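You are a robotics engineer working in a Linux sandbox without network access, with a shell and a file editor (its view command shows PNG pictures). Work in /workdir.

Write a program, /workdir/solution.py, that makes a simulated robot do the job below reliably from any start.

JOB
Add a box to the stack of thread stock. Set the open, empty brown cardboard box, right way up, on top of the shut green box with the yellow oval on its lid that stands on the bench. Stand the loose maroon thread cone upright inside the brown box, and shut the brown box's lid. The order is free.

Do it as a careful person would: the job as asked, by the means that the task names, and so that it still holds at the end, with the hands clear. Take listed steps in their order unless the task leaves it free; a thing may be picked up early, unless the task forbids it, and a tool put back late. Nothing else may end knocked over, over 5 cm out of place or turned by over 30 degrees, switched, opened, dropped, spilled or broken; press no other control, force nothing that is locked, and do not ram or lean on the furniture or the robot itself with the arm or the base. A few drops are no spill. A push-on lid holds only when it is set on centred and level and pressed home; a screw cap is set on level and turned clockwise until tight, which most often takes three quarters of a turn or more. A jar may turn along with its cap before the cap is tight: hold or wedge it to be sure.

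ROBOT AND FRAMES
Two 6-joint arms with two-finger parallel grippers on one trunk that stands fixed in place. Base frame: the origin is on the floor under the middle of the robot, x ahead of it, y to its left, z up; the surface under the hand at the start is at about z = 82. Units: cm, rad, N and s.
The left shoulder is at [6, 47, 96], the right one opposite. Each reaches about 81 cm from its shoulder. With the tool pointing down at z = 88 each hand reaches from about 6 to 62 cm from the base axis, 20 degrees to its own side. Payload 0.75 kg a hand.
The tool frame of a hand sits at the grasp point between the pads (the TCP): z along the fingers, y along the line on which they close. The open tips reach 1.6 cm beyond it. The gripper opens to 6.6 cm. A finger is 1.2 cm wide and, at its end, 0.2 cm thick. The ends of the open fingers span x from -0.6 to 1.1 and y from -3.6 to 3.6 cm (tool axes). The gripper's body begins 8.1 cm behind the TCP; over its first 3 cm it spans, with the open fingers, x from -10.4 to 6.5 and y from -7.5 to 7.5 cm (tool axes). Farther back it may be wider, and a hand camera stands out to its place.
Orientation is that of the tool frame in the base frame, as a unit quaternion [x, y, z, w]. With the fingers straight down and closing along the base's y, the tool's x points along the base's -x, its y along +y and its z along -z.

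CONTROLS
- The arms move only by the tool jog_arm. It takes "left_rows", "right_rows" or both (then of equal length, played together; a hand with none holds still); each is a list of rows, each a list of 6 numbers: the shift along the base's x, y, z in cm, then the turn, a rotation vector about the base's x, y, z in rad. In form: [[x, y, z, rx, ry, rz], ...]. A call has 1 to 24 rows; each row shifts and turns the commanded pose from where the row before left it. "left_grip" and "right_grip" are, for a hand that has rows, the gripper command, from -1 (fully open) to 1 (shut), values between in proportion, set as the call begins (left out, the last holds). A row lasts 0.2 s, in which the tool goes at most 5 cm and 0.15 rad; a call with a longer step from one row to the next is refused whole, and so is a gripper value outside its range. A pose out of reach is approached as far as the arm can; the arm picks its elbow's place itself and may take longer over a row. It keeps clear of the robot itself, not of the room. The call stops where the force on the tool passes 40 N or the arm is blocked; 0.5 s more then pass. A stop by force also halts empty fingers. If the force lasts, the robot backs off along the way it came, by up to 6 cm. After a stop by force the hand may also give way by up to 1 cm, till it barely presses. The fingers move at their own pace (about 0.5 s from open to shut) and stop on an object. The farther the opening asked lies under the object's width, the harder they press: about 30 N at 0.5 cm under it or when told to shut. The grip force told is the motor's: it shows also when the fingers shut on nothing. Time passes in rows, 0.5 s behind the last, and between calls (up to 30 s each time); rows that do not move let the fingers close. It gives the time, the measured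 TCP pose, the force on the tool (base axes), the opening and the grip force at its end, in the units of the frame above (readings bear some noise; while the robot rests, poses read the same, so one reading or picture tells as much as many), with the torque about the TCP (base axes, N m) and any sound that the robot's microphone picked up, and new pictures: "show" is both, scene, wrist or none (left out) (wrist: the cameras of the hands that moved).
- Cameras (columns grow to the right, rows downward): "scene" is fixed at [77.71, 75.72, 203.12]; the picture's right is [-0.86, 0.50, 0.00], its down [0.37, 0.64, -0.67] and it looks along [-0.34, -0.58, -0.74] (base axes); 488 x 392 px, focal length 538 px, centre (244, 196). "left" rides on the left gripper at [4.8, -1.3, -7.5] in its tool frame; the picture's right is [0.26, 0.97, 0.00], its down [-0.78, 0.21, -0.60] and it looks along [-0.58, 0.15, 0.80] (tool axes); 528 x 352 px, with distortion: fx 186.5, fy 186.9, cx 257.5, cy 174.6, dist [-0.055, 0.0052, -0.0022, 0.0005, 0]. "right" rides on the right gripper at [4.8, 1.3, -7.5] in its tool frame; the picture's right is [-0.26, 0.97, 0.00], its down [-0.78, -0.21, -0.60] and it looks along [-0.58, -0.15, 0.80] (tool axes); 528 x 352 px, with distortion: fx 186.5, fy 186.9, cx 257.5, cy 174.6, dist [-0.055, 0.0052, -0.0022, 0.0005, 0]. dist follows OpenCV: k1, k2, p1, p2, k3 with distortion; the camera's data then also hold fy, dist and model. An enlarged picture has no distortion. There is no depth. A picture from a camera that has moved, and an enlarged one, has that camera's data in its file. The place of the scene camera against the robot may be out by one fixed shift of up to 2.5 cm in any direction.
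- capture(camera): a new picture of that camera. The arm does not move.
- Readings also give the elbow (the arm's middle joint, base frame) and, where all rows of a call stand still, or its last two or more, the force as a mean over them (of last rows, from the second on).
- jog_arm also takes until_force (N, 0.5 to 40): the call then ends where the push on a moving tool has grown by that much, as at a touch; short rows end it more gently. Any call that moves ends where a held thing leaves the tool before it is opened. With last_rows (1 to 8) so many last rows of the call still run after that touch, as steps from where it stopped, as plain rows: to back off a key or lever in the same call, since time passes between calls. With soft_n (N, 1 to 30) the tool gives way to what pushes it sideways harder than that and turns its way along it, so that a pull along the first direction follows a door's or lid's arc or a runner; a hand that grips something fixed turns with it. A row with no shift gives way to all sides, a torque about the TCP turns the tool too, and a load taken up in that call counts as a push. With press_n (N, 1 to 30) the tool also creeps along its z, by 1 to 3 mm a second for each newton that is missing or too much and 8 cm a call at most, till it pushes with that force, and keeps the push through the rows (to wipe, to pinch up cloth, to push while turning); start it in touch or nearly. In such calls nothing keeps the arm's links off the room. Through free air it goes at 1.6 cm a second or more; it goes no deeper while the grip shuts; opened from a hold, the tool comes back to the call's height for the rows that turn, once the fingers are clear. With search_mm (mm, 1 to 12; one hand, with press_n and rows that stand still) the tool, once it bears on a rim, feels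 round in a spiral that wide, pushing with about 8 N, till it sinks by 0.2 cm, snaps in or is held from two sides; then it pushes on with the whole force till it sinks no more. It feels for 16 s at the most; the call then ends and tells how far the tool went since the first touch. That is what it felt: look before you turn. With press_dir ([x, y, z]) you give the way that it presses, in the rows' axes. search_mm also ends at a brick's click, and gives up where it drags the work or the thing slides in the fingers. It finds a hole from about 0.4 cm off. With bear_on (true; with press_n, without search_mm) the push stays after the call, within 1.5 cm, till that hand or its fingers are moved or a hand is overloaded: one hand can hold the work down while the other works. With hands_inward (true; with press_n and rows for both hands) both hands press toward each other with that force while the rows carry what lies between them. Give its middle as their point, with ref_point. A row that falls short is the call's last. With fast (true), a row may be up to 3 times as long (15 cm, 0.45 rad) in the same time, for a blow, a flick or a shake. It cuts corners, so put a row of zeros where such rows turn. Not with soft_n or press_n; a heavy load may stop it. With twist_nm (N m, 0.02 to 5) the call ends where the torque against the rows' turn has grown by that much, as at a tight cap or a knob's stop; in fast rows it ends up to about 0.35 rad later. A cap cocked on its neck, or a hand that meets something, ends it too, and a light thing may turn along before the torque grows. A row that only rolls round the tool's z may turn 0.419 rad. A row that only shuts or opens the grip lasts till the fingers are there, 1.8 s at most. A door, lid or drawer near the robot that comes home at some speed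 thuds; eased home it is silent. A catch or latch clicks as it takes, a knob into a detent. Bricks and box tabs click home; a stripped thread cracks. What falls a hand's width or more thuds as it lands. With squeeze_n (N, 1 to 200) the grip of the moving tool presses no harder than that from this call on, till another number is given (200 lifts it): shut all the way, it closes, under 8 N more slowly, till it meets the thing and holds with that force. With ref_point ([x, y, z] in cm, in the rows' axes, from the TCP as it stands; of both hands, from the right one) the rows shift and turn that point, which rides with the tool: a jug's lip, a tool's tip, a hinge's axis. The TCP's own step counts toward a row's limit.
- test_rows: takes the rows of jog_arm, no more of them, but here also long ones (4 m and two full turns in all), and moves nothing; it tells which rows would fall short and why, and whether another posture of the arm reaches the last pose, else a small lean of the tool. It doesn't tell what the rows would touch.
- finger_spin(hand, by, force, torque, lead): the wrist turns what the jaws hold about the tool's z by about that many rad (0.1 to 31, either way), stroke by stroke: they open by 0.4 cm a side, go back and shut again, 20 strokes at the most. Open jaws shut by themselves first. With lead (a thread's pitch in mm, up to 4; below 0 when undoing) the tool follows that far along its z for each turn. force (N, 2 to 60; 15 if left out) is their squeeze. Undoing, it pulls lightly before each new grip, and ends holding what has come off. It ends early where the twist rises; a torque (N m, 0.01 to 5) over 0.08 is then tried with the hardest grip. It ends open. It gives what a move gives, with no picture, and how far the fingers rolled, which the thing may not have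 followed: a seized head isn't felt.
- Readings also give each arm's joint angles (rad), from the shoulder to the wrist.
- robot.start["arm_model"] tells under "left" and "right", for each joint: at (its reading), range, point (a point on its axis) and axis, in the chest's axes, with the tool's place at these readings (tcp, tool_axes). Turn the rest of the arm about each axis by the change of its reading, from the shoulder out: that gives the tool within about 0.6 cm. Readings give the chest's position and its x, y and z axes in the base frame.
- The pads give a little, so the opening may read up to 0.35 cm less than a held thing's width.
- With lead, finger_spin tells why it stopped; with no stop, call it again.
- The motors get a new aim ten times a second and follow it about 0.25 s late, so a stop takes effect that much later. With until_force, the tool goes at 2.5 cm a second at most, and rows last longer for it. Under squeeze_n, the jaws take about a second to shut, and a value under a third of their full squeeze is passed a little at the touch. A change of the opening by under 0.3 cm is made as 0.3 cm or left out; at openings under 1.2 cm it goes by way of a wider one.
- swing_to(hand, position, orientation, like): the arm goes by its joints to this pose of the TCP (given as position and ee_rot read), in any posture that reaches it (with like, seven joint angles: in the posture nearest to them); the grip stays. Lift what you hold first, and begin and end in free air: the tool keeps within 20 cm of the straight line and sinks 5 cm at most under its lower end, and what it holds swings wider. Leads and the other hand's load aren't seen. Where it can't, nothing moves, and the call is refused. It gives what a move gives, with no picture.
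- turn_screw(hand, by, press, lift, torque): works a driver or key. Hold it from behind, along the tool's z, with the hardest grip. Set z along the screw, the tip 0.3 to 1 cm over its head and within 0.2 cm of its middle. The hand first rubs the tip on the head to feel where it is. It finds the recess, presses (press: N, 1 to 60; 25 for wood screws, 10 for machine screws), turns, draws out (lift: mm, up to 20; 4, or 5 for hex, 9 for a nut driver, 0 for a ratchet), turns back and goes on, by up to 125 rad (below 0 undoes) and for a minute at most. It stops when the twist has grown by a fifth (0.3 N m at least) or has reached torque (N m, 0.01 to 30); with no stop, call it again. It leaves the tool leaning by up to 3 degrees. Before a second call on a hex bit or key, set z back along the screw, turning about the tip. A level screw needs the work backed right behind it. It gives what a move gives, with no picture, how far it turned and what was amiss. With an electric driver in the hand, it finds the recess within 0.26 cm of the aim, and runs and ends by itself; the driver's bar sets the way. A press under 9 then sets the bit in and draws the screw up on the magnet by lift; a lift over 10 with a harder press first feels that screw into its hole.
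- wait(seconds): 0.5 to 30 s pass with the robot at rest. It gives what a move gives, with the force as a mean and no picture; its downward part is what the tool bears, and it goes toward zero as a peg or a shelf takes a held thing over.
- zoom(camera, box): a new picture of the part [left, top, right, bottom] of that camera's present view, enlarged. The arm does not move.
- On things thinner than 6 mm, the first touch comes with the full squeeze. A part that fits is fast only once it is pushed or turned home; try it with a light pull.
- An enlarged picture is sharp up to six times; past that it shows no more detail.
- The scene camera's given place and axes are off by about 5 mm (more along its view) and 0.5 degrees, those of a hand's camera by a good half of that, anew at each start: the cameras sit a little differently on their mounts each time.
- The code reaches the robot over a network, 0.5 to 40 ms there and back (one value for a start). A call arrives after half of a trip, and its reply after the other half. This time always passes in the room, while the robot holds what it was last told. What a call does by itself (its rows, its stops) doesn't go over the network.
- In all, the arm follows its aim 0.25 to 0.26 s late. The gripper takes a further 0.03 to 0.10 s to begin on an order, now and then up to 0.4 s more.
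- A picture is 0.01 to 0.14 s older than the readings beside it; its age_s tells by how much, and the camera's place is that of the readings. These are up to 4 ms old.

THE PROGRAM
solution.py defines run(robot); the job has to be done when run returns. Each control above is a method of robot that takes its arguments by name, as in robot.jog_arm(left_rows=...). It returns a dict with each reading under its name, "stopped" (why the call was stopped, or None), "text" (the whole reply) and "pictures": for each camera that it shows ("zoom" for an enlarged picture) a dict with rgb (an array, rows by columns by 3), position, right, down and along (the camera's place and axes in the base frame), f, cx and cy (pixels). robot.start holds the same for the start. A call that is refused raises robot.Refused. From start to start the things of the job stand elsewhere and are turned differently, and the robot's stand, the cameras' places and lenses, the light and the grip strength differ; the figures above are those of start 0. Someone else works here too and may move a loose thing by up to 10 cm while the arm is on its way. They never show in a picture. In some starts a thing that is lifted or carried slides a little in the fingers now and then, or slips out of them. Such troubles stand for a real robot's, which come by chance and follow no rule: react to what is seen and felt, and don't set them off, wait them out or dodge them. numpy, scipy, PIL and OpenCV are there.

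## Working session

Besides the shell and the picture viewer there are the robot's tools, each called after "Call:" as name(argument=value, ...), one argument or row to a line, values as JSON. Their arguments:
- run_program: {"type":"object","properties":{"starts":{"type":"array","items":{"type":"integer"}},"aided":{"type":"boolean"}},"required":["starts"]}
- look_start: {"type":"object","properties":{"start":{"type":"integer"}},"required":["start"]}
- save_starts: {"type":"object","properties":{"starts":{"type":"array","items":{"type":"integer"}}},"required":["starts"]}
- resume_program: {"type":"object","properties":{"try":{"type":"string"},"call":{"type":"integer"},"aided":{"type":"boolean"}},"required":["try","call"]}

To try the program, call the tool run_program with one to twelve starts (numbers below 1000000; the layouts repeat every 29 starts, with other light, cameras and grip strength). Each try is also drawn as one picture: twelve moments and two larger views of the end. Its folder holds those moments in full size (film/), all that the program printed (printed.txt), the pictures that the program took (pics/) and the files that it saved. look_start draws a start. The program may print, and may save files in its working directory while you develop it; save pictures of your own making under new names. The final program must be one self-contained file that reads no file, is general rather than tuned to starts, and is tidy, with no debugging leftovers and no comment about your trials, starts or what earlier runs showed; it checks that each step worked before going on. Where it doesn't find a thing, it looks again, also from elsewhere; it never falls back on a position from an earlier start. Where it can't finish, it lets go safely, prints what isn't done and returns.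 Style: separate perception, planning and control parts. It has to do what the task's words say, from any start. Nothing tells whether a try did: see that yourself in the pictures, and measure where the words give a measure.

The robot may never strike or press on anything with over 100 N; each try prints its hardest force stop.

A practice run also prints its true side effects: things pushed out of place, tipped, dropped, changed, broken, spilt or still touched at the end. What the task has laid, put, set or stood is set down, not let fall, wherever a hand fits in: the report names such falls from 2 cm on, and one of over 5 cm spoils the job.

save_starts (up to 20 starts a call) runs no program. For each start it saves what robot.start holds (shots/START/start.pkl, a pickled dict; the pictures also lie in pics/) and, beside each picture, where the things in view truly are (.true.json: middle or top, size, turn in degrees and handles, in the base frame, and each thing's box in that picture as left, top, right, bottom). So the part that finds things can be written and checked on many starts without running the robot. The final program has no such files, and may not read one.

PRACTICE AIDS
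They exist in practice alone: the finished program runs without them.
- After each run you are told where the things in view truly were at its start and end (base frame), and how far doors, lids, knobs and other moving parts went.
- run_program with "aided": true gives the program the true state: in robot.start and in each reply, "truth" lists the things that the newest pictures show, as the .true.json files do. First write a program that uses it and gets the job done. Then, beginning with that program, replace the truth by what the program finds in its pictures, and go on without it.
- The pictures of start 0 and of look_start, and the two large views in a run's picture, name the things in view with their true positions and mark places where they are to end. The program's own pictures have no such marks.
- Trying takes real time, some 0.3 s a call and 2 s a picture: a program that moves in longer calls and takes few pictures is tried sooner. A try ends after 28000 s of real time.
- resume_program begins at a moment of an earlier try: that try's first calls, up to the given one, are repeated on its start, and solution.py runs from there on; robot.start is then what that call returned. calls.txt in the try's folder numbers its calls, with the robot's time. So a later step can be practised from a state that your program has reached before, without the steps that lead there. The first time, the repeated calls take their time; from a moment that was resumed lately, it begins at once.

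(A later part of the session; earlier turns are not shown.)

Call:
run_program(
  starts=[212,213,214,215,216,217,218,219,220,221,222,240],
)

```text
start 212: the program ran to its end; ended at 243 s after 198 calls; force stops 0; side effects: none; picture: runs/035_start212/film.png
truly, at the start (base frame, cm): old empty box middle [46.8, -18.6, 86.8], turned 151.0 degrees; top of the Tajuleem box of red thread top [45.0, 5.0, 93.8], turned -90.0 degrees; thread cone middle [35.2, 23.4, 86.4], turned -122.0 degrees; heap box top [46.8, -18.6, 82.3], turned 151.0 degrees; lid middle [53.9, -22.6, 98.0], turned to 110.0 degrees (shut 0.0, open 130.0); lid middle [45.0, 4.4, 93.6], turned to -0.0 degrees (shut 0.0, open 130.0); Tajuleem box of red thread middle [45.0, 5.0, 87.7], turned -90.0 degrees; rubber stamp middle [56.0, 38.0, 85.9], turned -90.0 degrees; index card middle [55.5, 53.5, 82.1], turned -90.0 degrees
truly, at the end (base frame, cm): old empty box middle [45.2, 5.2, 98.6], turned -88.0 degrees; thread cone middle [43.2, 3.8, 98.5], turned -139.0 degrees; lid middle [45.2, 4.6, 103.6], turned to -0.0 degrees (shut 0.0, open 130.0); rubber stamp middle [56.0, 38.0, 85.9], turned -90.0 degrees; index card middle [55.5, 53.5, 82.1], turned -90.0 degrees; stationery drawer middle [44.6, -43.0, 70.2], slid to 0.0 (shut 0.0, open 32.0)
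truly, parts that move: lid turns from 0 (shut) to 130 (open) degrees: 110 at the start, 110 to 110 on the way, 110 at the end; lid turns from 0 (shut) to 130 (open) degrees: -0 at the start, -0 to -0 on the way, -0 at the end; supplies drawer slides from 0 (shut) to 320 (open) mm: 0 at the start, 0 to 0 on the way, 0 at the end; lid turns from 0 (shut) to 130 (open) degrees: 110 at the start, -0 to 110.3 on the way, -0 at the end; stationery drawer slides from 0 (shut) to 320 (open) mm: 0 at the start, 0 to 0 on the way, 0 at the end; sample drawer slides from 0 (shut) to 320 (open) mm: 0 at the start, 0 to 0 on the way, 0 at the end; lid turns from 0 (shut) to 130 (open) degrees: 110 at the start, 110 to 110 on the way, 110 at the end; lid turns from 0 (shut) to 130 (open) degrees: 110 at the start, 110 to 110 on the way, 110 at the end
Done.

start 213: the program ran to its end; ended at 341 s after 280 calls; force stops 0; side effects: none; picture: runs/035_start213/film.png
truly, at the start (base frame, cm): old empty box middle [51.8, -26.5, 86.8], turned 130.0 degrees; top of the Tajuleem box of red thread top [40.0, 0.0, 93.8], turned -90.0 degrees; thread cone middle [37.0, 17.2, 86.4], turned -158.0 degrees; heap box top [51.8, -26.5, 82.3], turned 130.0 degrees; lid middle [57.0, -32.8, 98.0], turned to 110.0 degrees (shut 0.0, open 130.0); lid middle [40.0, -0.6, 93.6], turned to -0.0 degrees (shut 0.0, open 130.0); Tajuleem box of red thread middle [40.0, 0.0, 87.7], turned -90.0 degrees; index card middle [50.5, 48.5, 82.1], turned -90.0 degrees; rubber stamp middle [51.0, 33.0, 85.9], turned -90.0 degrees; nail brush middle [52.0, 64.0, 83.7], turned -90.0 degrees
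truly, at the end (base frame, cm): old empty box middle [40.3, 0.2, 98.6], turned -91.0 degrees; top of the Tajuleem box of red thread top [40.0, 0.0, 93.8], turned -90.0 degrees; thread cone middle [38.1, -1.1, 98.5], turned -159.0 degrees; heap box top [40.3, 0.2, 94.1], turned -91.0 degrees; lid middle [40.3, -0.3, 103.6], turned to -0.0 degrees (shut 0.0, open 130.0); index card middle [50.5, 48.5, 82.1], turned -90.0 degrees; rubber stamp middle [51.0, 33.0, 85.9], turned -90.0 degrees; nail brush middle [52.0, 64.0, 83.7], turned -90.0 degrees; fresh shade label middle [59.5, 48.5, 82.2], turned -90.0 degrees; label backing card middle [59.5, 48.5, 82.1], turned 180.0 degrees; shop scale tare button middle [64.7, 56.0, 88.4], slid to -0.0 (shut 0.0, open 0.2); spent cardboard core middle [51.0, 75.0, 87.4], turned 180.0 degrees; supplies drawer middle [39.7, 50.0, 70.2], slid to 0.0 (shut 0.0, open 32.0); stationery drawer middle [39.6, -48.0, 70.2], slid to 0.0 (shut 0.0, open 32.0)
truly, parts that move: lid turns from 0 (shut) to 130 (open) degrees: 110 at the start, 110 to 110 on the way, 110 at the end; lid turns from 0 (shut) to 130 (open) degrees: -0 at the start, -0 to -0 on the way, -0 at the end; shop scale tare button slides from 0 (shut) to 2 (open) mm: -0 at the start, -0 to -0 on the way, -0 at the end; supplies drawer slides from 0 (shut) to 320 (open) mm: 0 at the start, 0 to 0 on the way, 0 at the end; lid turns from 0 (shut) to 130 (open) degrees: 110 at the start, -0 to 110.6 on the way, -0 at the end; stationery drawer slides from 0 (shut) to 320 (open) mm: 0 at the start, 0 to 0 on the way, 0 at the end; sample drawer slides from 0 (shut) to 320 (open) mm: 0 at the start, 0 to 0 on the way, 0 at the end; lid turns from 0 (shut) to 130 (open)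 degrees: 110.3 at the start, 110.3 to 110.3 on the way, 110.3 at the end
Setback: the left arm stopped: stopped in row 7 (left hand): the held thing left the tool; the commanded pose is now the measured one
Setback: the left arm stopped: stopped in row 6 (left hand): the held thing left the tool; the commanded pose is now the measured one
Done.

start 214: the program ran to its end; ended at 302 s after 258 calls; force stops 0; side effects: none; picture: runs/035_start214/film.png
truly, at the start (base frame, cm): old empty box middle [49.0, -20.5, 86.8], turned 139.0 degrees; top of the Tajuleem box of red thread top [45.0, 10.0, 93.8], turned -90.0 degrees; thread cone middle [31.3, 24.2, 86.4], turned 137.0 degrees; heap box top [49.0, -20.5, 82.3], turned 138.0 degrees; lid middle [55.1, -25.9, 98.0], turned to 110.0 degrees (shut 0.0, open 130.0); lid middle [45.0, 9.4, 93.6], turned to -0.0 degrees (shut 0.0, open 130.0); rubber stamp middle [56.0, 43.0, 85.9], turned -90.0 degrees; thread cone middle [35.0, 12.7, 87.7], turned -90.0 degrees; index card middle [55.5, 58.5, 82.1], turned -90.0 degrees; Tajuleem box of red thread middle [45.0, 10.0, 87.7], turned -90.0 degrees
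truly, at the end (base frame, cm): old empty box middle [46.2, 10.6, 98.6], turned -91.0 degrees; thread cone middle [43.2, 9.1, 98.5], turned 93.0 degrees; lid middle [46.2, 10.1, 103.6], turned to -0.0 degrees (shut 0.0, open 130.0); index card middle [55.5, 58.5, 82.1], turned -90.0 degrees; lid middle [45.0, 9.5, 93.6], turned to -0.0 degrees (shut 0.0, open 130.0)
truly, parts that move: lid turns from 0 (shut) to 130 (open) degrees: 110 at the start, 110 to 110 on the way, 110 at the end; lid turns from 0 (shut) to 130 (open) degrees: -0 at the start, -0 to -0 on the way, -0 at the end; sample drawer slides from 0 (shut) to 320 (open) mm: 0 at the start, 0 to 0 on the way, 0 at the end; shop scale tare button slides from 0 (shut) to 2 (open) mm: -0 at the start, -0 to -0 on the way, -0 at the end; supplies drawer slides from 0 (shut) to 320 (open) mm: 0 at the start, 0 to 0 on the way, 0 at the end; stationery drawer slides from 0 (shut) to 320 (open) mm: 0 at the start, 0 to 0 on the way, 0 at the end; lid turns from 0 (shut) to 130 (open) degrees: 110.4 at the start, 110.4 to 110.4 on the way, 110.4 at the end; lid turns from 0 (shut) to 130 (open) degrees: 110.4 at the start, 110.4 to 110.4 on the way, 110.4 at the end
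Done.

start 215: the program ran to its end; ended at 274 s after 226 calls; force stops 0; side effects: none; picture: runs/035_start215/film.png
truly, at the start (base frame, cm): old empty box middle [42.9, -17.7, 86.8], turned -143.0 degrees; top of the Tajuleem box of red thread top [40.0, 5.0, 93.8], turned -90.0 degrees; thread cone middle [48.2, 26.3, 86.4], turned 142.0 degrees; heap box top [42.9, -17.7, 82.3], turned -143.0 degrees; lid middle [49.4, -12.8, 98.0], turned to 110.0 degrees (shut 0.0, open 130.0); lid middle [40.0, 4.4, 93.6], turned to -0.0 degrees (shut 0.0, open 130.0); Tajuleem box of red thread middle [40.0, 5.0, 87.7], turned -90.0 degrees; sample drawer middle [39.7, 6.0, 70.2], slid to 0.0 (shut 0.0, open 32.0)
truly, at the end (base frame, cm): old empty box middle [39.5, 5.0, 98.6], turned -91.0 degrees; thread cone middle [37.4, 3.5, 98.5], turned 87.0 degrees; lid middle [39.5, 4.5, 103.6], turned to -0.0 degrees (shut 0.0, open 130.0); rubber stamp middle [51.0, 38.0, 85.9], turned -90.0 degrees; index card middle [50.5, 53.5, 82.1], turned -90.0 degrees; nail brush middle [52.0, 69.0, 83.7], turned -90.0 degrees; fresh shade label middle [59.5, 53.5, 82.2], turned -90.0 degrees; label backing card middle [59.5, 53.5, 82.1], turned 180.0 degrees; thread cone middle [59.0, 27.0, 87.4], turned 20.0 degrees; thread cone middle [73.9, -46.4, 113.8], turned -53.0 degrees; thread cone middle [73.9, -41.6, 113.8], turned -90.0 degrees; stationery drawer middle [39.6, -43.0, 70.2], slid to 0.0 (shut 0.0, open 32.0)
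truly, parts that move: lid turns from 0 (shut) to 130 (open) degrees: 110 at the start, 110 to 110 on the way, 110 at the end; lid turns from 0 (shut) to 130 (open) degrees: -0 at the start, -0 to -0 on the way, -0 at the end; sample drawer slides from 0 (shut) to 320 (open) mm: 0 at the start, 0 to 0 on the way, 0 at the end; supplies drawer slides from 0 (shut) to 320 (open) mm: 0 at the start, 0 to 0 on the way, 0 at the end; lid turns from 0 (shut) to 130 (open) degrees: 110 at the start, -0 to 110 on the way, -0 at the end; stationery drawer slides from 0 (shut) to 320 (open) mm: 0 at the start, 0 to 0 on the way, 0 at the end; shop scale tare button slides from 0 (shut) to 2 (open) mm: -0 at the start, -0 to -0 on the way, -0 at the end; lid turns from 0 (shut) to 130 (open) degrees: 110 at the start, 110 to 110 on the way, 110 at the end
Setback: the left arm stopped: stopped in row 5 (left hand): the held thing left the tool; the commanded pose is now the measured one
Done.

start 216: the program ran to its end; ended at 332 s after 294 calls; force stops 0; side effects: none; picture: runs/035_start216/film.png
truly, at the start (base frame, cm): old empty box middle [50.3, -23.0, 86.8], turned 138.0 degrees; top of the Tajuleem box of red thread top [45.0, 10.0, 93.8], turned -90.0 degrees; thread cone middle [41.1, 40.5, 86.4], turned 59.0 degrees; heap box top [50.3, -23.0, 82.3], turned 138.0 degrees; lid middle [56.4, -28.4, 98.0], turned to 110.0 degrees (shut 0.0, open 130.0); lid middle [45.0, 9.4, 93.6], turned to -0.0 degrees (shut 0.0, open 130.0); rubber stamp middle [56.0, 43.0, 85.9], turned -90.0 degrees; index card middle [55.5, 58.5, 82.1], turned -90.0 degrees; Tajuleem box of red thread middle [45.0, 10.0, 87.7], turned -90.0 degrees
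truly, at the end (base frame, cm): old empty box middle [44.9, 10.5, 98.6], turned -89.0 degrees; thread cone middle [43.3, 9.5, 98.5], turned 6.0 degrees; lid middle [44.9, 10.0, 103.6], turned to -0.0 degrees (shut 0.0, open 130.0); rubber stamp middle [56.0, 43.0, 85.9], turned -90.0 degrees; lid middle [45.1, 9.5, 93.6], turned to -0.0 degrees (shut 0.0, open 130.0)
truly, parts that move: lid turns from 0 (shut) to 130 (open) degrees: 110 at the start, 110 to 110 on the way, 110 at the end; lid turns from 0 (shut) to 130 (open) degrees: -0 at the start, -0 to -0 on the way, -0 at the end; sample drawer slides from 0 (shut) to 320 (open) mm: 0 at the start, 0 to 0 on the way, 0 at the end; supplies drawer slides from 0 (shut) to 320 (open) mm: 0 at the start, 0 to 0 on the way, 0 at the end; stationery drawer slides from 0 (shut) to 320 (open) mm: 0 at the start, 0 to 0 on the way, 0 at the end; lid turns from 0 (shut) to 130 (open) degrees: 110 at the start, 110 to 110 on the way, 110 at the end; lid turns from 0 (shut) to 130 (open) degrees: 110 at the start, 110 to 110 on the way, 110 at the end; lid turns from 0 (shut) to 130 (open) degrees: 110 at the start, 110 to 110 on the way, 110 at the end
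Done.

start 217: the program ran to its end; ended at 240 s after 201 calls; force stops 0; side effects: none; picture: runs/035_start217/film.png
truly, at the start (base frame, cm): old empty box middle [48.8, -17.5, 86.8], turned -157.0 degrees; top of the Tajuleem box of red thread top [45.0, 5.0, 93.8], turned -90.0 degrees; thread cone middle [43.1, 36.3, 86.4], turned -16.0 degrees; heap box top [48.8, -17.5, 82.3], turned -157.0 degrees; lid middle [56.3, -14.3, 98.0], turned to 110.0 degrees (shut 0.0, open 130.0); lid middle [45.0, 4.4, 93.6], turned to -0.0 degrees (shut 0.0, open 130.0); Tajuleem box of red thread middle [45.0, 5.0, 87.7], turned -90.0 degrees
truly, at the end (base frame, cm): old empty box middle [45.6, 5.5, 98.6], turned -90.0 degrees; thread cone middle [43.3, 3.8, 98.5], turned -61.0 degrees; lid middle [45.6, 4.9, 103.6], turned to -0.0 degrees (shut 0.0, open 130.0); rubber stamp middle [56.0, 38.0, 85.9], turned -90.0 degrees; index card middle [55.5, 53.5, 82.1], turned -90.0 degrees; nail brush middle [57.0, 69.0, 83.7], turned -90.0 degrees; stationery drawer middle [44.6, -43.0, 70.2], slid to 0.0 (shut 0.0, open 32.0)
truly, parts that move: lid turns from 0 (shut) to 130 (open) degrees: 110 at the start, 110 to 110 on the way, 110 at the end; lid turns from 0 (shut) to 130 (open) degrees: -0 at the start, -0 to -0 on the way, -0 at the end; lid turns from 0 (shut) to 130 (open) degrees: 110 at the start, -0 to 110.2 on the way, -0 at the end; stationery drawer slides from 0 (shut) to 320 (open) mm: 0 at the start, 0 to 0 on the way, 0 at the end; sample drawer slides from 0 (shut) to 320 (open) mm: 0 at the start, 0 to 0 on the way, 0 at the end; supplies drawer slides from 0 (shut) to 320 (open) mm: 0 at the start, 0 to 0 on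 the way, 0 at the end; lid turns from 0 (shut) to 130 (open) degrees: 110 at the start, 110 to 110 on the way, 110 at the end; lid turns from 0 (shut) to 130 (open) degrees: 110 at the start, 110 to 110 on the way, 110 at the end
Done.

start 218: the program ran to its end; ended at 270 s after 235 calls; force stops 0; side effects: none; picture: runs/035_start218/film.png
truly, at the start (base frame, cm): old empty box middle [54.9, -22.8, 86.8], turned -116.0 degrees; top of the Tajuleem box of red thread top [50.0, 5.0, 93.8], turned -90.0 degrees; thread cone middle [43.1, 16.1, 86.4], turned -73.0 degrees; heap box top [54.9, -22.8, 82.3], turned -116.0 degrees; lid middle [58.4, -15.5, 98.0], turned to 110.0 degrees (shut 0.0, open 130.0); thread cone middle [40.0, 2.5, 87.7], turned -53.0 degrees; lid middle [50.0, 4.4, 93.6], turned to -0.0 degrees (shut 0.0, open 130.0); thread cone middle [40.0, 7.6, 87.7], turned -90.0 degrees
truly, at the end (base frame, cm): old empty box middle [50.8, 5.1, 98.6], turned -90.0 degrees; thread cone middle [48.4, 3.5, 98.5], turned -105.0 degrees; lid middle [50.8, 4.5, 103.6], turned to -0.0 degrees (shut 0.0, open 130.0); rubber stamp middle [61.0, 38.0, 85.9], turned -90.0 degrees; index card middle [60.5, 53.5, 82.1], turned -90.0 degrees
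truly, parts that move: lid turns from 0 (shut) to 130 (open) degrees: 110 at the start, 110 to 110 on the way, 110 at the end; lid turns from 0 (shut) to 130 (open) degrees: -0 at the start, -0 to -0 on the way, -0 at the end; lid turns from 0 (shut) to 130 (open) degrees: 110 at the start, -0 to 110.3 on the way, -0 at the end; sample drawer slides from 0 (shut) to 320 (open) mm: 0 at the start, 0 to 0 on the way, 0 at the end; lid turns from 0 (shut) to 130 (open) degrees: 110 at the start, 110 to 110 on the way, 110 at the end; lid turns from 0 (shut) to 130 (open) degrees: 110 at the start, 110 to 110 on the way, 110 at the end; lid turns from 0 (shut) to 130 (open) degrees: 110 at the start, 110 to 110 on the way, 110 at the end; lid turns from 0 (shut) to 130 (open) degrees: 110.1 at the start, 110.1 to 110.1 on the way, 110.1 at the end
Setback: the left arm stopped: stopped in row 10 (left hand): the held thing left the tool; the commanded pose is now the measured one
Done.

start 219: the program ran to its end; ended at 298 s after 260 calls; force stops 0; side effects: none; picture: runs/035_start219/film.png
truly, at the start (base frame, cm): old empty box middle [50.1, -31.2, 86.8], turned 104.0 degrees; top of the Tajuleem box of red thread top [40.0, 0.0, 93.8], turned -90.0 degrees; thread cone middle [31.4, 24.3, 86.4], turned -136.0 degrees; heap box top [50.1, -31.2, 82.3], turned 104.0 degrees; lid middle [52.1, -39.1, 98.0], turned to 110.0 degrees (shut 0.0, open 130.0); index card middle [50.5, 48.5, 82.1], turned -90.0 degrees; lid middle [40.0, -0.6, 93.6], turned to -0.0 degrees (shut 0.0, open 130.0); rubber stamp middle [51.0, 33.0, 85.9], turned -90.0 degrees; nail brush middle [52.0, 64.0, 83.7], turned -90.0 degrees
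truly, at the end (base frame, cm): old empty box middle [40.9, 0.5, 98.6], turned -90.0 degrees; thread cone middle [39.0, -1.0, 98.5], turned -160.0 degrees; heap box top [40.9, 0.5, 94.1], turned -90.0 degrees; lid middle [40.9, -0.1, 103.6], turned to -0.0 degrees (shut 0.0, open 130.0); index card middle [50.5, 48.5, 82.1], turned -90.0 degrees; rubber stamp middle [51.0, 33.0, 85.9], turned -90.0 degrees; fresh shade label middle [59.5, 48.5, 82.2], turned -90.0 degrees; label backing card middle [59.5, 48.5, 82.1], turned -180.0 degrees; stationery drawer middle [39.6, -48.0, 70.2], slid to 0.0 (shut 0.0, open 32.0); shop scale tare button middle [64.6, 56.0, 88.4], slid to -0.0 (shut 0.0, open 0.2); thread cone middle [74.0, -46.6, 113.8], turned -90.0 degrees; thread cone middle [74.0, -51.4, 113.8], turned -53.0 degrees
truly, parts that move: lid turns from 0 (shut) to 130 (open) degrees: 110 at the start, 110 to 110 on the way, 110 at the end; lid turns from 0 (shut) to 130 (open) degrees: -0 at the start, -0 to -0 on the way, -0 at the end; shop scale tare button slides from 0 (shut) to 2 (open) mm: -0 at the start, -0 to -0 on the way, -0 at the end; supplies drawer slides from 0 (shut) to 320 (open) mm: 0 at the start, 0 to 0 on the way, 0 at the end; lid turns from 0 (shut) to 130 (open) degrees: 110 at the start, -0 to 110.4 on the way, -0 at the end; stationery drawer slides from 0 (shut) to 320 (open) mm: 0 at the start, 0 to 0 on the way, 0 at the end; sample drawer slides from 0 (shut) to 320 (open) mm: 0 at the start, 0 to 0 on the way, 0 at the end; lid turns from 0 (shut) to 130 (open) degrees: 110 at the start, 110 to 110 on the way, 110 at the end
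Done.

start 220: the program ran to its end; ended at 240 s after 201 calls; force stops 0; side effects: none; picture: runs/035_start220/film.png
truly, at the start (base frame, cm): old empty box middle [61.5, -18.4, 86.8], turned -173.0 degrees; top of the Tajuleem box of red thread top [45.0, 5.0, 93.8], turned -90.0 degrees; thread cone middle [35.4, 16.9, 86.4], turned 132.0 degrees; lid middle [69.6, -17.4, 98.0], turned to 110.0 degrees (shut 0.0, open 130.0); lid middle [45.0, 4.4, 93.6], turned to -0.0 degrees (shut 0.0, open 130.0); Tajuleem box of red thread middle [45.0, 5.0, 87.7], turned -90.0 degrees
truly, at the end (base frame, cm): old empty box middle [46.0, 4.7, 98.6], turned -89.0 degrees; thread cone middle [43.8, 3.2, 98.5], turned 142.0 degrees; lid middle [46.0, 4.2, 103.6], turned to -0.0 degrees (shut 0.0, open 130.0); rubber stamp middle [56.0, 38.0, 85.9], turned -90.0 degrees; index card middle [55.5, 53.5, 82.1], turned -90.0 degrees; nail brush middle [57.0, 69.0, 83.7], turned -90.0 degrees; stationery drawer middle [44.6, -43.0, 70.2], slid to 0.0 (shut 0.0, open 32.0)
truly, parts that move: lid turns from 0 (shut) to 130 (open) degrees: 110 at the start, 110 to 110 on the way, 110 at the end; lid turns from 0 (shut) to 130 (open) degrees: -0 at the start, -0 to -0 on the way, -0 at the end; lid turns from 0 (shut) to 130 (open) degrees: 110 at the start, -0 to 110.2 on the way, -0 at the end; stationery drawer slides from 0 (shut) to 320 (open) mm: 0 at the start, 0 to 0 on the way, 0 at the end; sample drawer slides from 0 (shut) to 320 (open) mm: 0 at the start, 0 to 0 on the way, 0 at the end; lid turns from 0 (shut) to 130 (open) degrees: 110 at the start, 110 to 110 on the way, 110 at the end; lid turns from 0 (shut) to 130 (open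) degrees: 110 at the start, 110 to 110 on the way, 110 at the end; lid turns from 0 (shut) to 130 (open) degrees: 110 at the start, 110 to 110 on the way, 110 at the end
Done.

start 221: the program ran to its end; ended at 249 s after 213 calls; force stops 0; side effects: none; picture: runs/035_start221/film.png
truly, at the start (base frame, cm): old empty box middle [55.4, -20.6, 86.8], turned -139.0 degrees; top of the Tajuleem box of red thread top [40.0, 5.0, 93.8], turned -90.0 degrees; thread cone middle [49.8, 21.1, 86.4], turned 52.0 degrees; heap box top [55.4, -20.6, 82.3], turned -139.0 degrees; lid middle [61.5, -15.2, 98.0], turned to 110.0 degrees (shut 0.0, open 130.0); rubber stamp middle [51.0, 38.0, 85.9], turned -90.0 degrees; lid middle [40.0, 4.4, 93.6], turned to -0.0 degrees (shut 0.0, open 130.0); index card middle [50.5, 53.5, 82.1], turned -90.0 degrees; fresh shade label middle [59.5, 53.5, 82.2], turned -90.0 degrees; label backing card middle [59.5, 53.5, 82.1], turned 180.0 degrees; shop scale tare button middle [64.7, 61.0, 88.4], slid to -0.0 (shut 0.0, open 0.2); Tajuleem box of red thread middle [40.0, 5.0, 87.7], turned -90.0 degrees; thread cone middle [59.0, 27.0, 87.4], turned 20.0 degrees; nail brush middle [52.0, 69.0, 83.7], turned -90.0 degrees; ink pad middle [66.0, 41.0, 82.8], turned -90.0 degrees; thread cone middle [67.0, 28.0, 87.4], turned 70.0 degrees
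truly, at the end (base frame, cm): old empty box middle [41.2, 5.8, 98.6], turned -89.0 degrees; thread cone middle [39.5, 4.5, 98.5], turned 3.0 degrees; lid middle [41.2, 5.3, 103.6], turned to -0.0 degrees (shut 0.0, open 130.0); rubber stamp middle [51.0, 38.0, 85.9], turned -90.0 degrees; index card middle [50.5, 53.5, 82.1], turned -90.0 degrees; nail brush middle [52.0, 69.0, 83.7], turned -90.0 degrees; fresh shade label middle [59.5, 53.5, 82.2], turned -90.0 degrees; label backing card middle [59.5, 53.5, 82.1], turned 180.0 degrees; thread cone middle [59.0, 27.0, 87.4], turned 20.0 degrees; thread cone middle [73.9, -46.4, 113.8], turned -53.0 degrees; stationery drawer middle [39.6, -43.0, 70.2], slid to 0.0 (shut 0.0, open 32.0); thread cone middle [73.9, -41.6, 113.8], turned -90.0 degrees
truly, parts that move: lid turns from 0 (shut) to 130 (open) degrees: 110 at the start, 110 to 110 on the way, 110 at the end; lid turns from 0 (shut) to 130 (open) degrees: -0 at the start, -0 to -0 on the way, -0 at the end; shop scale tare button slides from 0 (shut) to 2 (open) mm: -0 at the start, -0 to -0 on the way, -0 at the end; lid turns from 0 (shut) to 130 (open) degrees: 110 at the start, -0 to 110.2 on the way, -0 at the end; stationery drawer slides from 0 (shut) to 320 (open) mm: 0 at the start, 0 to 0 on the way, 0 at the end; sample drawer slides from 0 (shut) to 320 (open) mm: 0 at the start, 0 to 0 on the way, 0 at the end; lid turns from 0 (shut) to 130 (open) degrees: -0 at the start, -0 to -0 on the way, -0 at the end; lid turns from 0 (shut) to 130 (open) degrees: 110 at the start, 110 to 110 on the way, 110 at the end
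Done.

start 222: the program ran to its end; ended at 247 s after 200 calls; force stops 0; side effects: none; picture: runs/035_start222/film.png
truly, at the start (base frame, cm): old empty box middle [52.9, -27.0, 86.8], turned 169.0 degrees; top of the Tajuleem box of red thread top [40.0, 0.0, 93.8], turned -90.0 degrees; thread cone middle [27.2, 15.7, 86.4], turned -161.0 degrees; heap box top [52.9, -27.0, 82.3], turned 169.0 degrees; lid middle [60.9, -28.6, 98.0], turned to 110.0 degrees (shut 0.0, open 130.0); index card middle [50.5, 48.5, 82.1], turned -90.0 degrees; rubber stamp middle [51.0, 33.0, 85.9], turned -90.0 degrees; nail brush middle [52.0, 64.0, 83.7], turned -90.0 degrees; shop scale tare button middle [64.7, 56.0, 88.4], slid to -0.0 (shut 0.0, open 0.2); fresh shade label middle [59.5, 48.5, 82.2], turned -90.0 degrees; label backing card middle [59.5, 48.5, 82.1], turned 180.0 degrees; lid middle [40.0, -0.6, 93.6], turned to -0.0 degrees (shut 0.0, open 130.0); spent cardboard core middle [51.0, 75.0, 87.4], turned 180.0 degrees; ink pad middle [66.0, 36.0, 82.8], turned -90.0 degrees; thread cone middle [59.0, 22.0, 87.4], turned 20.0 degrees; Tajuleem box of red thread middle [40.0, 0.0, 87.7], turned -90.0 degrees
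truly, at the end (base frame, cm): old empty box middle [41.1, 0.8, 98.6], turned -89.0 degrees; thread cone middle [39.5, -0.6, 98.5], turned -177.0 degrees; heap box top [41.1, 0.8, 94.1], turned -89.0 degrees; lid middle [41.1, 0.3, 103.6], turned to -0.0 degrees (shut 0.0, open 130.0); index card middle [50.5, 48.5, 82.1], turned -90.0 degrees; rubber stamp middle [51.0, 33.0, 85.9], turned -90.0 degrees; fresh shade label middle [59.5, 48.5, 82.2], turned -90.0 degrees; label backing card middle [59.5, 48.5, 82.1], turned 180.0 degrees; shop scale tare button middle [64.7, 56.0, 88.4], slid to -0.0 (shut 0.0, open 0.2); stationery drawer middle [39.6, -48.0, 70.2], slid to 0.0 (shut 0.0, open 32.0)
truly, parts that move: lid turns from 0 (shut) to 130 (open) degrees: 110 at the start, 110 to 110 on the way, 110 at the end; shop scale tare button slides from 0 (shut) to 2 (open) mm: -0 at the start, -0 to -0 on the way, -0 at the end; lid turns from 0 (shut) to 130 (open) degrees: -0 at the start, -0 to -0 on the way, -0 at the end; lid turns from 0 (shut) to 130 (open) degrees: 110 at the start, -0 to 110.2 on the way, -0 at the end; stationery drawer slides from 0 (shut) to 320 (open) mm: 0 at the start, 0 to 0 on the way, 0 at the end; sample drawer slides from 0 (shut) to 320 (open) mm: 0 at the start, 0 to 0 on the way, 0 at the end; lid turns from 0 (shut) to 130 (open) degrees: 110 at the start, 110 to 110 on the way, 110 at the end; lid turns from 0 (shut) to 130 (open) degrees: 110 at the start, 110 to 110 on the way, 110 at the end
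Done.

start 240: the program ran to its end; ended at 281 s after 246 calls; force stops 0; side effects: none; picture: runs/035_start240/film.png
truly, at the start (base frame, cm): old empty box middle [51.0, -26.9, 86.8], turned 125.0 degrees; top of the Tajuleem box of red thread top [45.0, 0.0, 93.8], turned -90.0 degrees; thread cone middle [35.1, 27.8, 86.4], turned 19.0 degrees; heap box top [51.0, -26.9, 82.3], turned 125.0 degrees; lid middle [55.7, -33.6, 98.0], turned to 110.0 degrees (shut 0.0, open 130.0); lid middle [45.0, -0.6, 93.6], turned to -0.0 degrees (shut 0.0, open 130.0); Tajuleem box of red thread middle [45.0, 0.0, 87.7], turned -90.0 degrees; index card middle [55.5, 48.5, 82.1], turned -90.0 degrees
truly, at the end (base frame, cm): old empty box middle [44.3, 0.5, 98.6], turned -87.0 degrees; top of the Tajuleem box of red thread top [45.0, 0.0, 93.8], turned -90.0 degrees; thread cone middle [42.7, -1.9, 98.5], turned -12.0 degrees; heap box top [44.3, 0.5, 94.1], turned -87.0 degrees; lid middle [44.4, 0.0, 103.6], turned to -0.0 degrees (shut 0.0, open 130.0); stationery drawer middle [44.6, -48.0, 70.2], slid to 0.0 (shut 0.0, open 32.0)
truly, parts that move: lid turns from 0 (shut) to 130 (open) degrees: 110 at the start, 110 to 110 on the way, 110 at the end; lid turns from 0 (shut) to 130 (open) degrees: -0 at the start, -0 to -0 on the way, -0 at the end; lid turns from 0 (shut) to 130 (open) degrees: 110 at the start, -0 to 111.1 on the way, -0 at the end; stationery drawer slides from 0 (shut) to 320 (open) mm: 0 at the start, 0 to 0 on the way, 0 at the end; sample drawer slides from 0 (shut) to 320 (open) mm: 0 at the start, 0 to 0 on the way, 0 at the end; supplies drawer slides from 0 (shut) to 320 (open) mm: 0 at the start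, 0 to 0 on the way, 0 at the end; lid turns from 0 (shut) to 130 (open) degrees: 110.1 at the start, 110.1 to 110.1 on the way, 110.1 at the end; lid turns from 0 (shut) to 130 (open) degrees: 110.1 at the start, 110.1 to 110.1 on the way, 110.1 at the end
Done.
```

View /workdir/runs/035_start213/film.png

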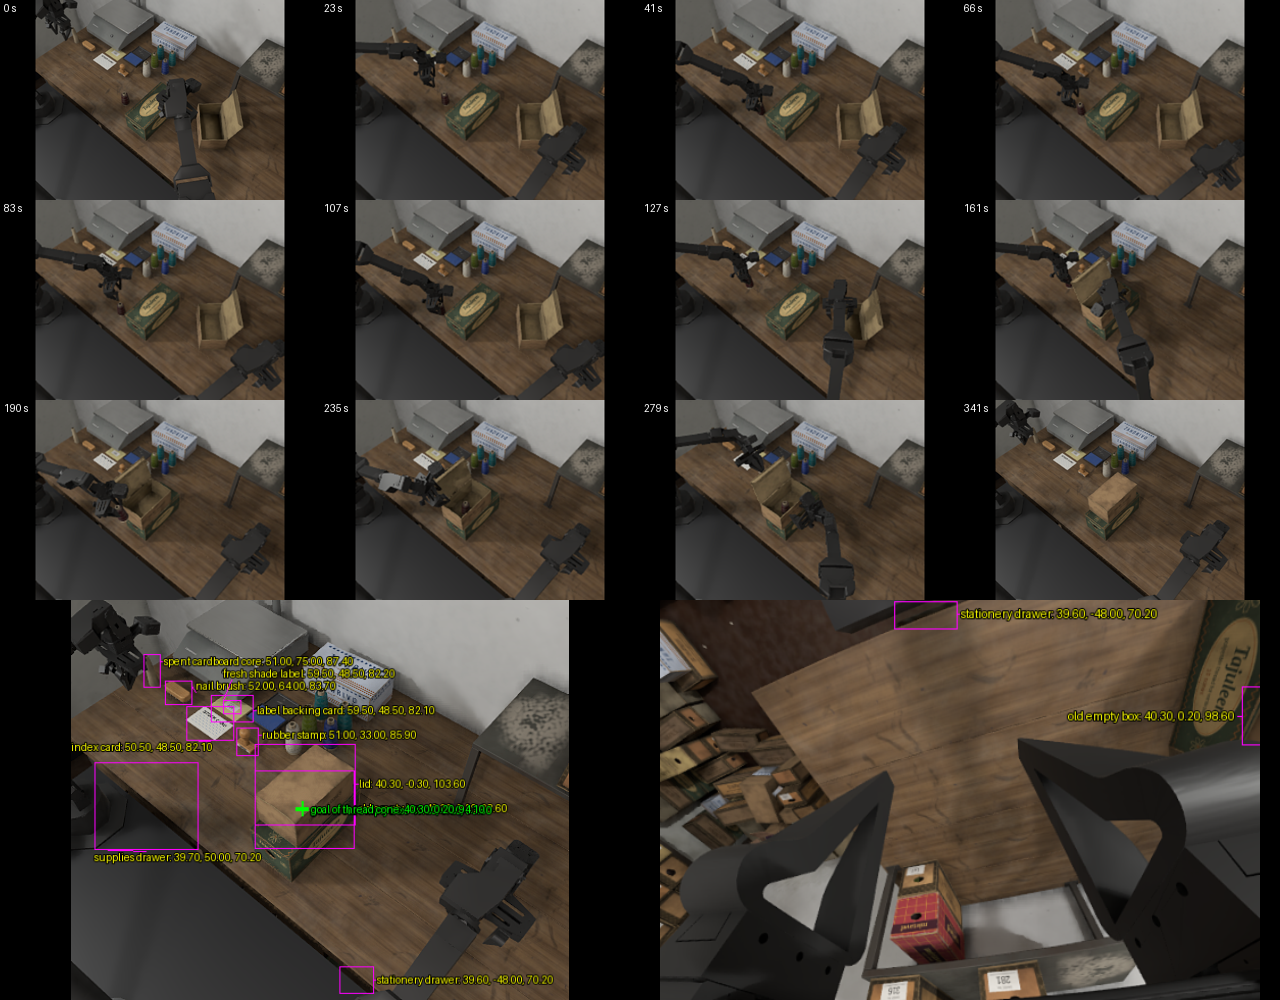

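View /workdir/runs/035_start240/film.png

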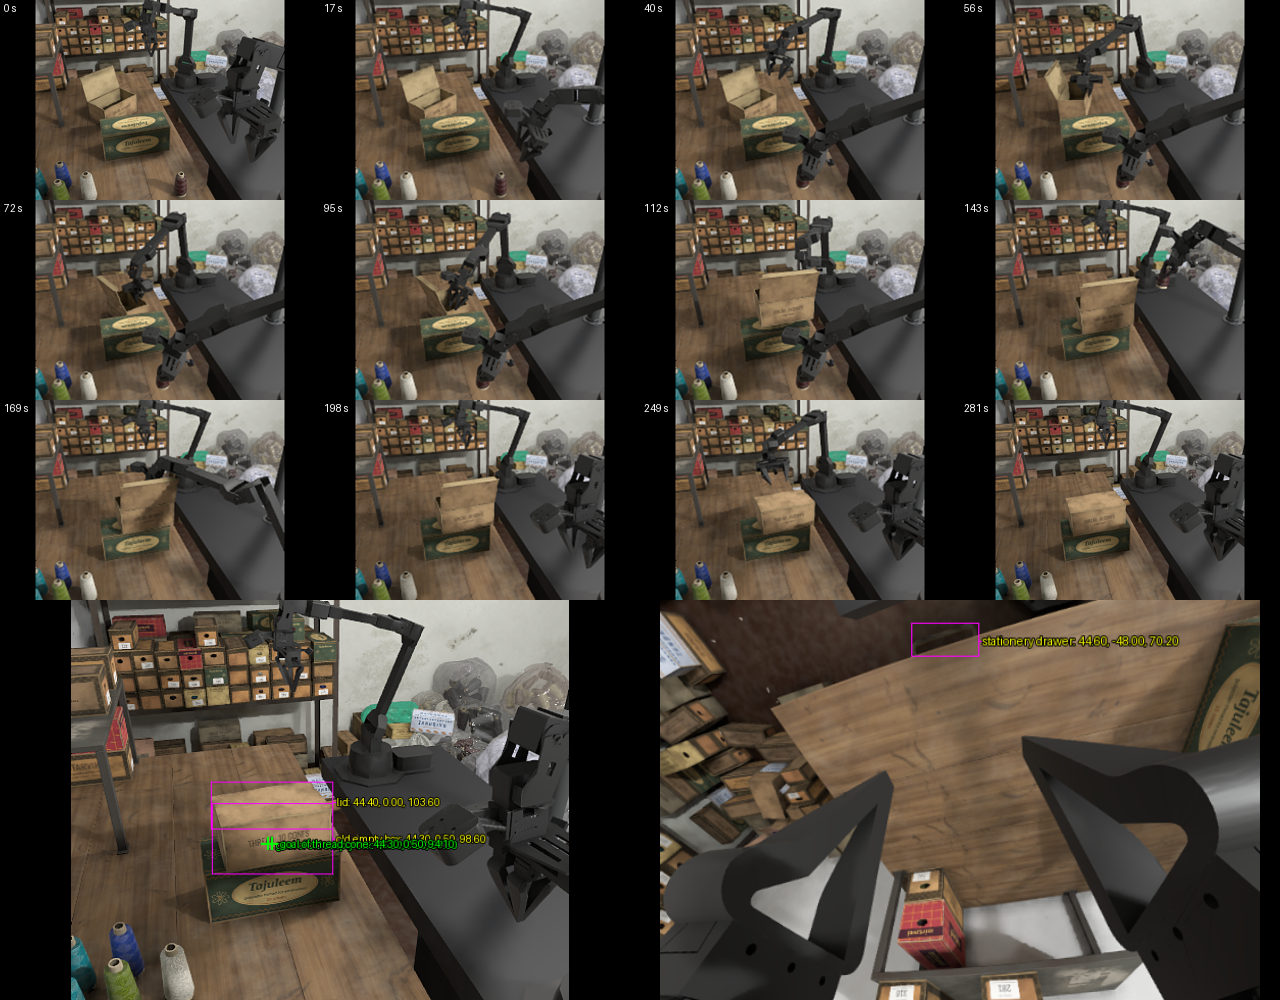

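```bash
cd /workdir; for r in 033_start211 034_start85 030_start80; do echo == $r; n=$(grep -m1 "held thing" runs/$r/trace.txt | awk '{print $1}'); awk -v n=$n '$1<=n+12 && $1>=n-14' runs/$r/trace.txt | grep -v " t9[0-9]" | cut -c1-170; awk -v n=$n '$1<=n && $1>=n-4' runs/$r/jogs.txt | cut -c1-90; done; grep -l "held thing" runs/0{1,2,3}*/printed.txt | sed 's/runs.//;s/.printed.txt//' | tr '\n' ' '
```

```text
== 033_start211
 23   fit12 C wrist 0.57/74 s1 t1.2 d[ 0.1  0.4 -0.4] err[ 0.1  0.6 -0.4] y0 t*0 
 28   fit14 C wrist 0.54/74 s0 t0.7 d[ 0.3  0.1 -0.2] err[ 0.4  0.6 -0.3] y0 t*0 
 31   fit16 C wrist 0.55/74 s0 t1.1 d[ 0.1  0.  -0.1] err[ 0.5  0.6 -0.2] y0 t*0 
 33   fit18 C wrist 0.52/74 s0 t1.1 d[-0.1  0.1 -0.1] err[ 0.4  0.6 -0.2] y0 t*0 
 34   grip left 1.00 -> 3.81 | B/G[ 26.9   6.  -11.8] y-145 t0 C/B[ 52.3 -13.   -0.4] t0 L110 => B/G[ 26.9   6.  -11.8] y-145 t0 C/B[ 52.5 -13.3  -0.4] t1 L110
 36   check_cone tip [0.2 0.2 4.6] W3.81 lean 25
 37   STOPPED stopped in row 6 (left hand): the held thing left the tool; the commanded pose is now the measured one
 37 recover B/G[ 26.9   6.  -11.8] y-145 t0 C/B[ 53.4 -12.8  -0.4] t0 L110 maxtilt 0
 38   grip left -1.00 -> 6.6
 43   grip right -0.27 -> 4.22
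 43 take_cone B/G[ 26.9   6.  -11.8] y-145 t0 C/B[ 53.4 -12.8  -0.4] t0 L110 maxtilt 0
 44   grip left -1.00 -> 6.6
 47   fit20 C wrist 0.53/77 s2 t2.7 d[-1.3 -0.6 -0.1] err[ 0.  -0.9 -0.1] y0 t*0 
 49   fit22 C wrist 0.59/74 s1 t1.9 d[-0.3  1.4 -0.1] err[-0.4  0.5 -0.2] y0 t*0 
34 40s left 1 [31.7 24.4 87.5] [-6.7  8.   0.1] 3.81 s28.0/27.7  B/G[ 26.9   6.  -11.8] y-
35 40s left 2 [31.4 24.5 88. ] [  0.2   0.9 -12.9] 3.81 s28.7/28.2  B/G[ 26.9   6.  -11.8]
36 41s left 2 [31.5 24.1 90.4] [ -0.3   0.1 -13.2] 3.81 s29.5/28.9  B/G[ 26.9   6.  -11.8]
37 44s left 7 [31.9 24.1 99.5] [ 0.5 -0.7  2.1] 0.34 s35.6/34.0 stopped in row 6 (left han
== 034_start85
 61   fit17 C wrist 0.58/74 s0 t0.9 d[ 0.2  0.1 -0.2] err[ 0.  -0.1 -0.3] y0 t*0 
 66   fit19 C wrist 0.59/74 s0 t1.1 d[ 0.  -0.4 -0.3] err[ 0.  -0.4 -0.4] y0 t*0 
 69   fit21 C wrist 0.60/74 s0 t1.0 d[ 0.  -0.  -0.3] err[-0.  -0.4 -0.3] y0 t*0 
 70   grip left 1.00 -> 3.77 | B/G[ 27.3  14.4 -11.8] y-82 t0 C/B[ -2.9 -37.2  -0.4] t0 L110 => B/G[ 27.3  14.4 -11.8] y-82 t0 C/B[ -3.2 -37.1  -0.4] t0 L110
 72   creep drift 2.5 [ 0.2 -0.   2.5]
 72   check_cone tip [0.2 0.2 4.8] W3.77 lean 22
 72 stand_cone B/G[ 27.3  14.4 -11.8] y-82 t0 C/B[ -2.8 -37.4   0.8] t2 L110 maxtilt 0
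 73   STOPPED stopped in row 5 (left hand): the held thing left the tool; the commanded pose is now the measured one
 73 SETBACK the left arm stopped: stopped in row 5 (left hand): the held thing left the tool; the commanded pose is now the measured one
 73 recover B/G[ 27.3  14.4 -11.8] y-82 t0 C/B[ -2.8 -37.4  -0.4] t0 L110 maxtilt 0
 74   grip left -1.00 -> 6.6
 77   creep drift 1.8 [-0.1  0.1  1.8]
 80   grip right -0.27 -> 4.22
 81 take_cone B/G[ 27.3  14.4 -11.8] y-82 t0 C/B[ -2.8 -37.4  -0.4] t0 L110 maxtilt 0
 82   grip left -1.00 -> 6.6
 84   fit22 C wrist 0.58/77 s0 t1.0 d[ 1.8 -1.2  0.2] err[-0.1  1.   0.1] y0 t*0 
70 74s left 1 [57.1 14.9 87.5] [ 5.1 -1.6  6.1] 3.77 s55.1/54.9  B/G[ 27.3  14.4 -11.8] y-
71 75s left 2 [56.8 15.  87.5] [-10.    5.7  -5.3] 3.77 s55.3/55.0  B/G[ 27.3  14.4 -11.8]
72 76s left 2 [56.8 15.1 88.7] [ 0.  -0.5 -8.6] 3.77 s55.9/55.6  B/G[ 27.3  14.4 -11.8] y-
73 79s left 17 [55.1 17.6 92.3] [ 4.6 -1.4  1.6] 0.0 s42.8/53.3 stopped in row 5 (left han
== 030_start80
 29   fit13 C wrist 0.59/74 s0 t0.5 d[-0.2  0.2 -0.1] err[ 0.1 -0.6 -0.2] y0 t*0 
 31   fit15 C wrist 0.59/74 s0 t0.7 d[-0.  -0.  -0.1] err[ 0.1 -0.5 -0.2] y0 t*0 
 33   fit17 C wrist 0.61/74 s0 t0.6 d[ 0.1 -0.1 -0.2] err[ 0.1 -0.6 -0.2] y0 t*0 
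 35   fit18 C wrist 0.61/74 s0 t0.5 d[ 0.  -0.  -0.2] err[ 0.2 -0.6 -0.2] y0 t*0 
 37   grip left 1.00 -> 3.88
 39   check_cone tip [-0.1 -0.1  4.2] W3.88 lean 14
 40   STOPPED stopped in row 5 (left hand): the held thing left the tool; the commanded pose is now the measured one
 40 recover B/G[ 23.2  11.2 -11.8] y-15 t0 C/B[-33.7 -15.8  -0.4] t0 L110 maxtilt 0
 41   grip left -1.00 -> 6.55
 46   grip right -0.27 -> 4.2
 46 take_cone B/G[ 23.2  11.2 -11.8] y-15 t0 C/B[-33.7 -15.8  -0.4] t0 L110 maxtilt 0
 47   grip left -1.00 -> 6.55
 50   fit19 C wrist 0.64/77 s1 t1.3 d[ 2.2 -1.5  0. ] err[ 0.8  1.1 -0. ] y0 t*0 
 52   fit20 C wrist 0.64/74 s0 t0.7 d[-0.3 -1.  -0.1] err[ 0.4  0.1 -0.2] y0 t*0 
36 37s left 1 [44.4 13.1 87.1] [-0.2  0.9 -8.7] 6.59 s47.7/47.3  B/G[ 23.2  11.2 -11.8] y-
37 39s left 1 [44.5 13.  87.4] [ 5.4 -4.7  0.2] 3.88 s47.7/47.3  B/G[ 23.2  11.2 -11.8] y-
38 40s left 2 [44.6 13.  88.8] [-0.5  0.  -9.3] 3.88 s48.2/47.7  B/G[ 23.2  11.2 -11.8] y-
39 41s left 2 [44.7 13.  90.6] [ 0.   0.5 -9.4] 3.88 s48.6/48.2  B/G[ 23.2  11.2 -11.8] y-
40 44s left 14 [43.1 16.4 93.9] [ 3.  -0.7  2.7] 0.42 s39.9/45.5 stopped in row 5 (left ha
013_start3 014_start12 017_start12 018_start23 018_start6 018_start7 020_start23 029_start67 029_start68 030_start73 030_start80 031_start207 033_start211 034_start85 035_start213 035_start215 035_start218 
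```

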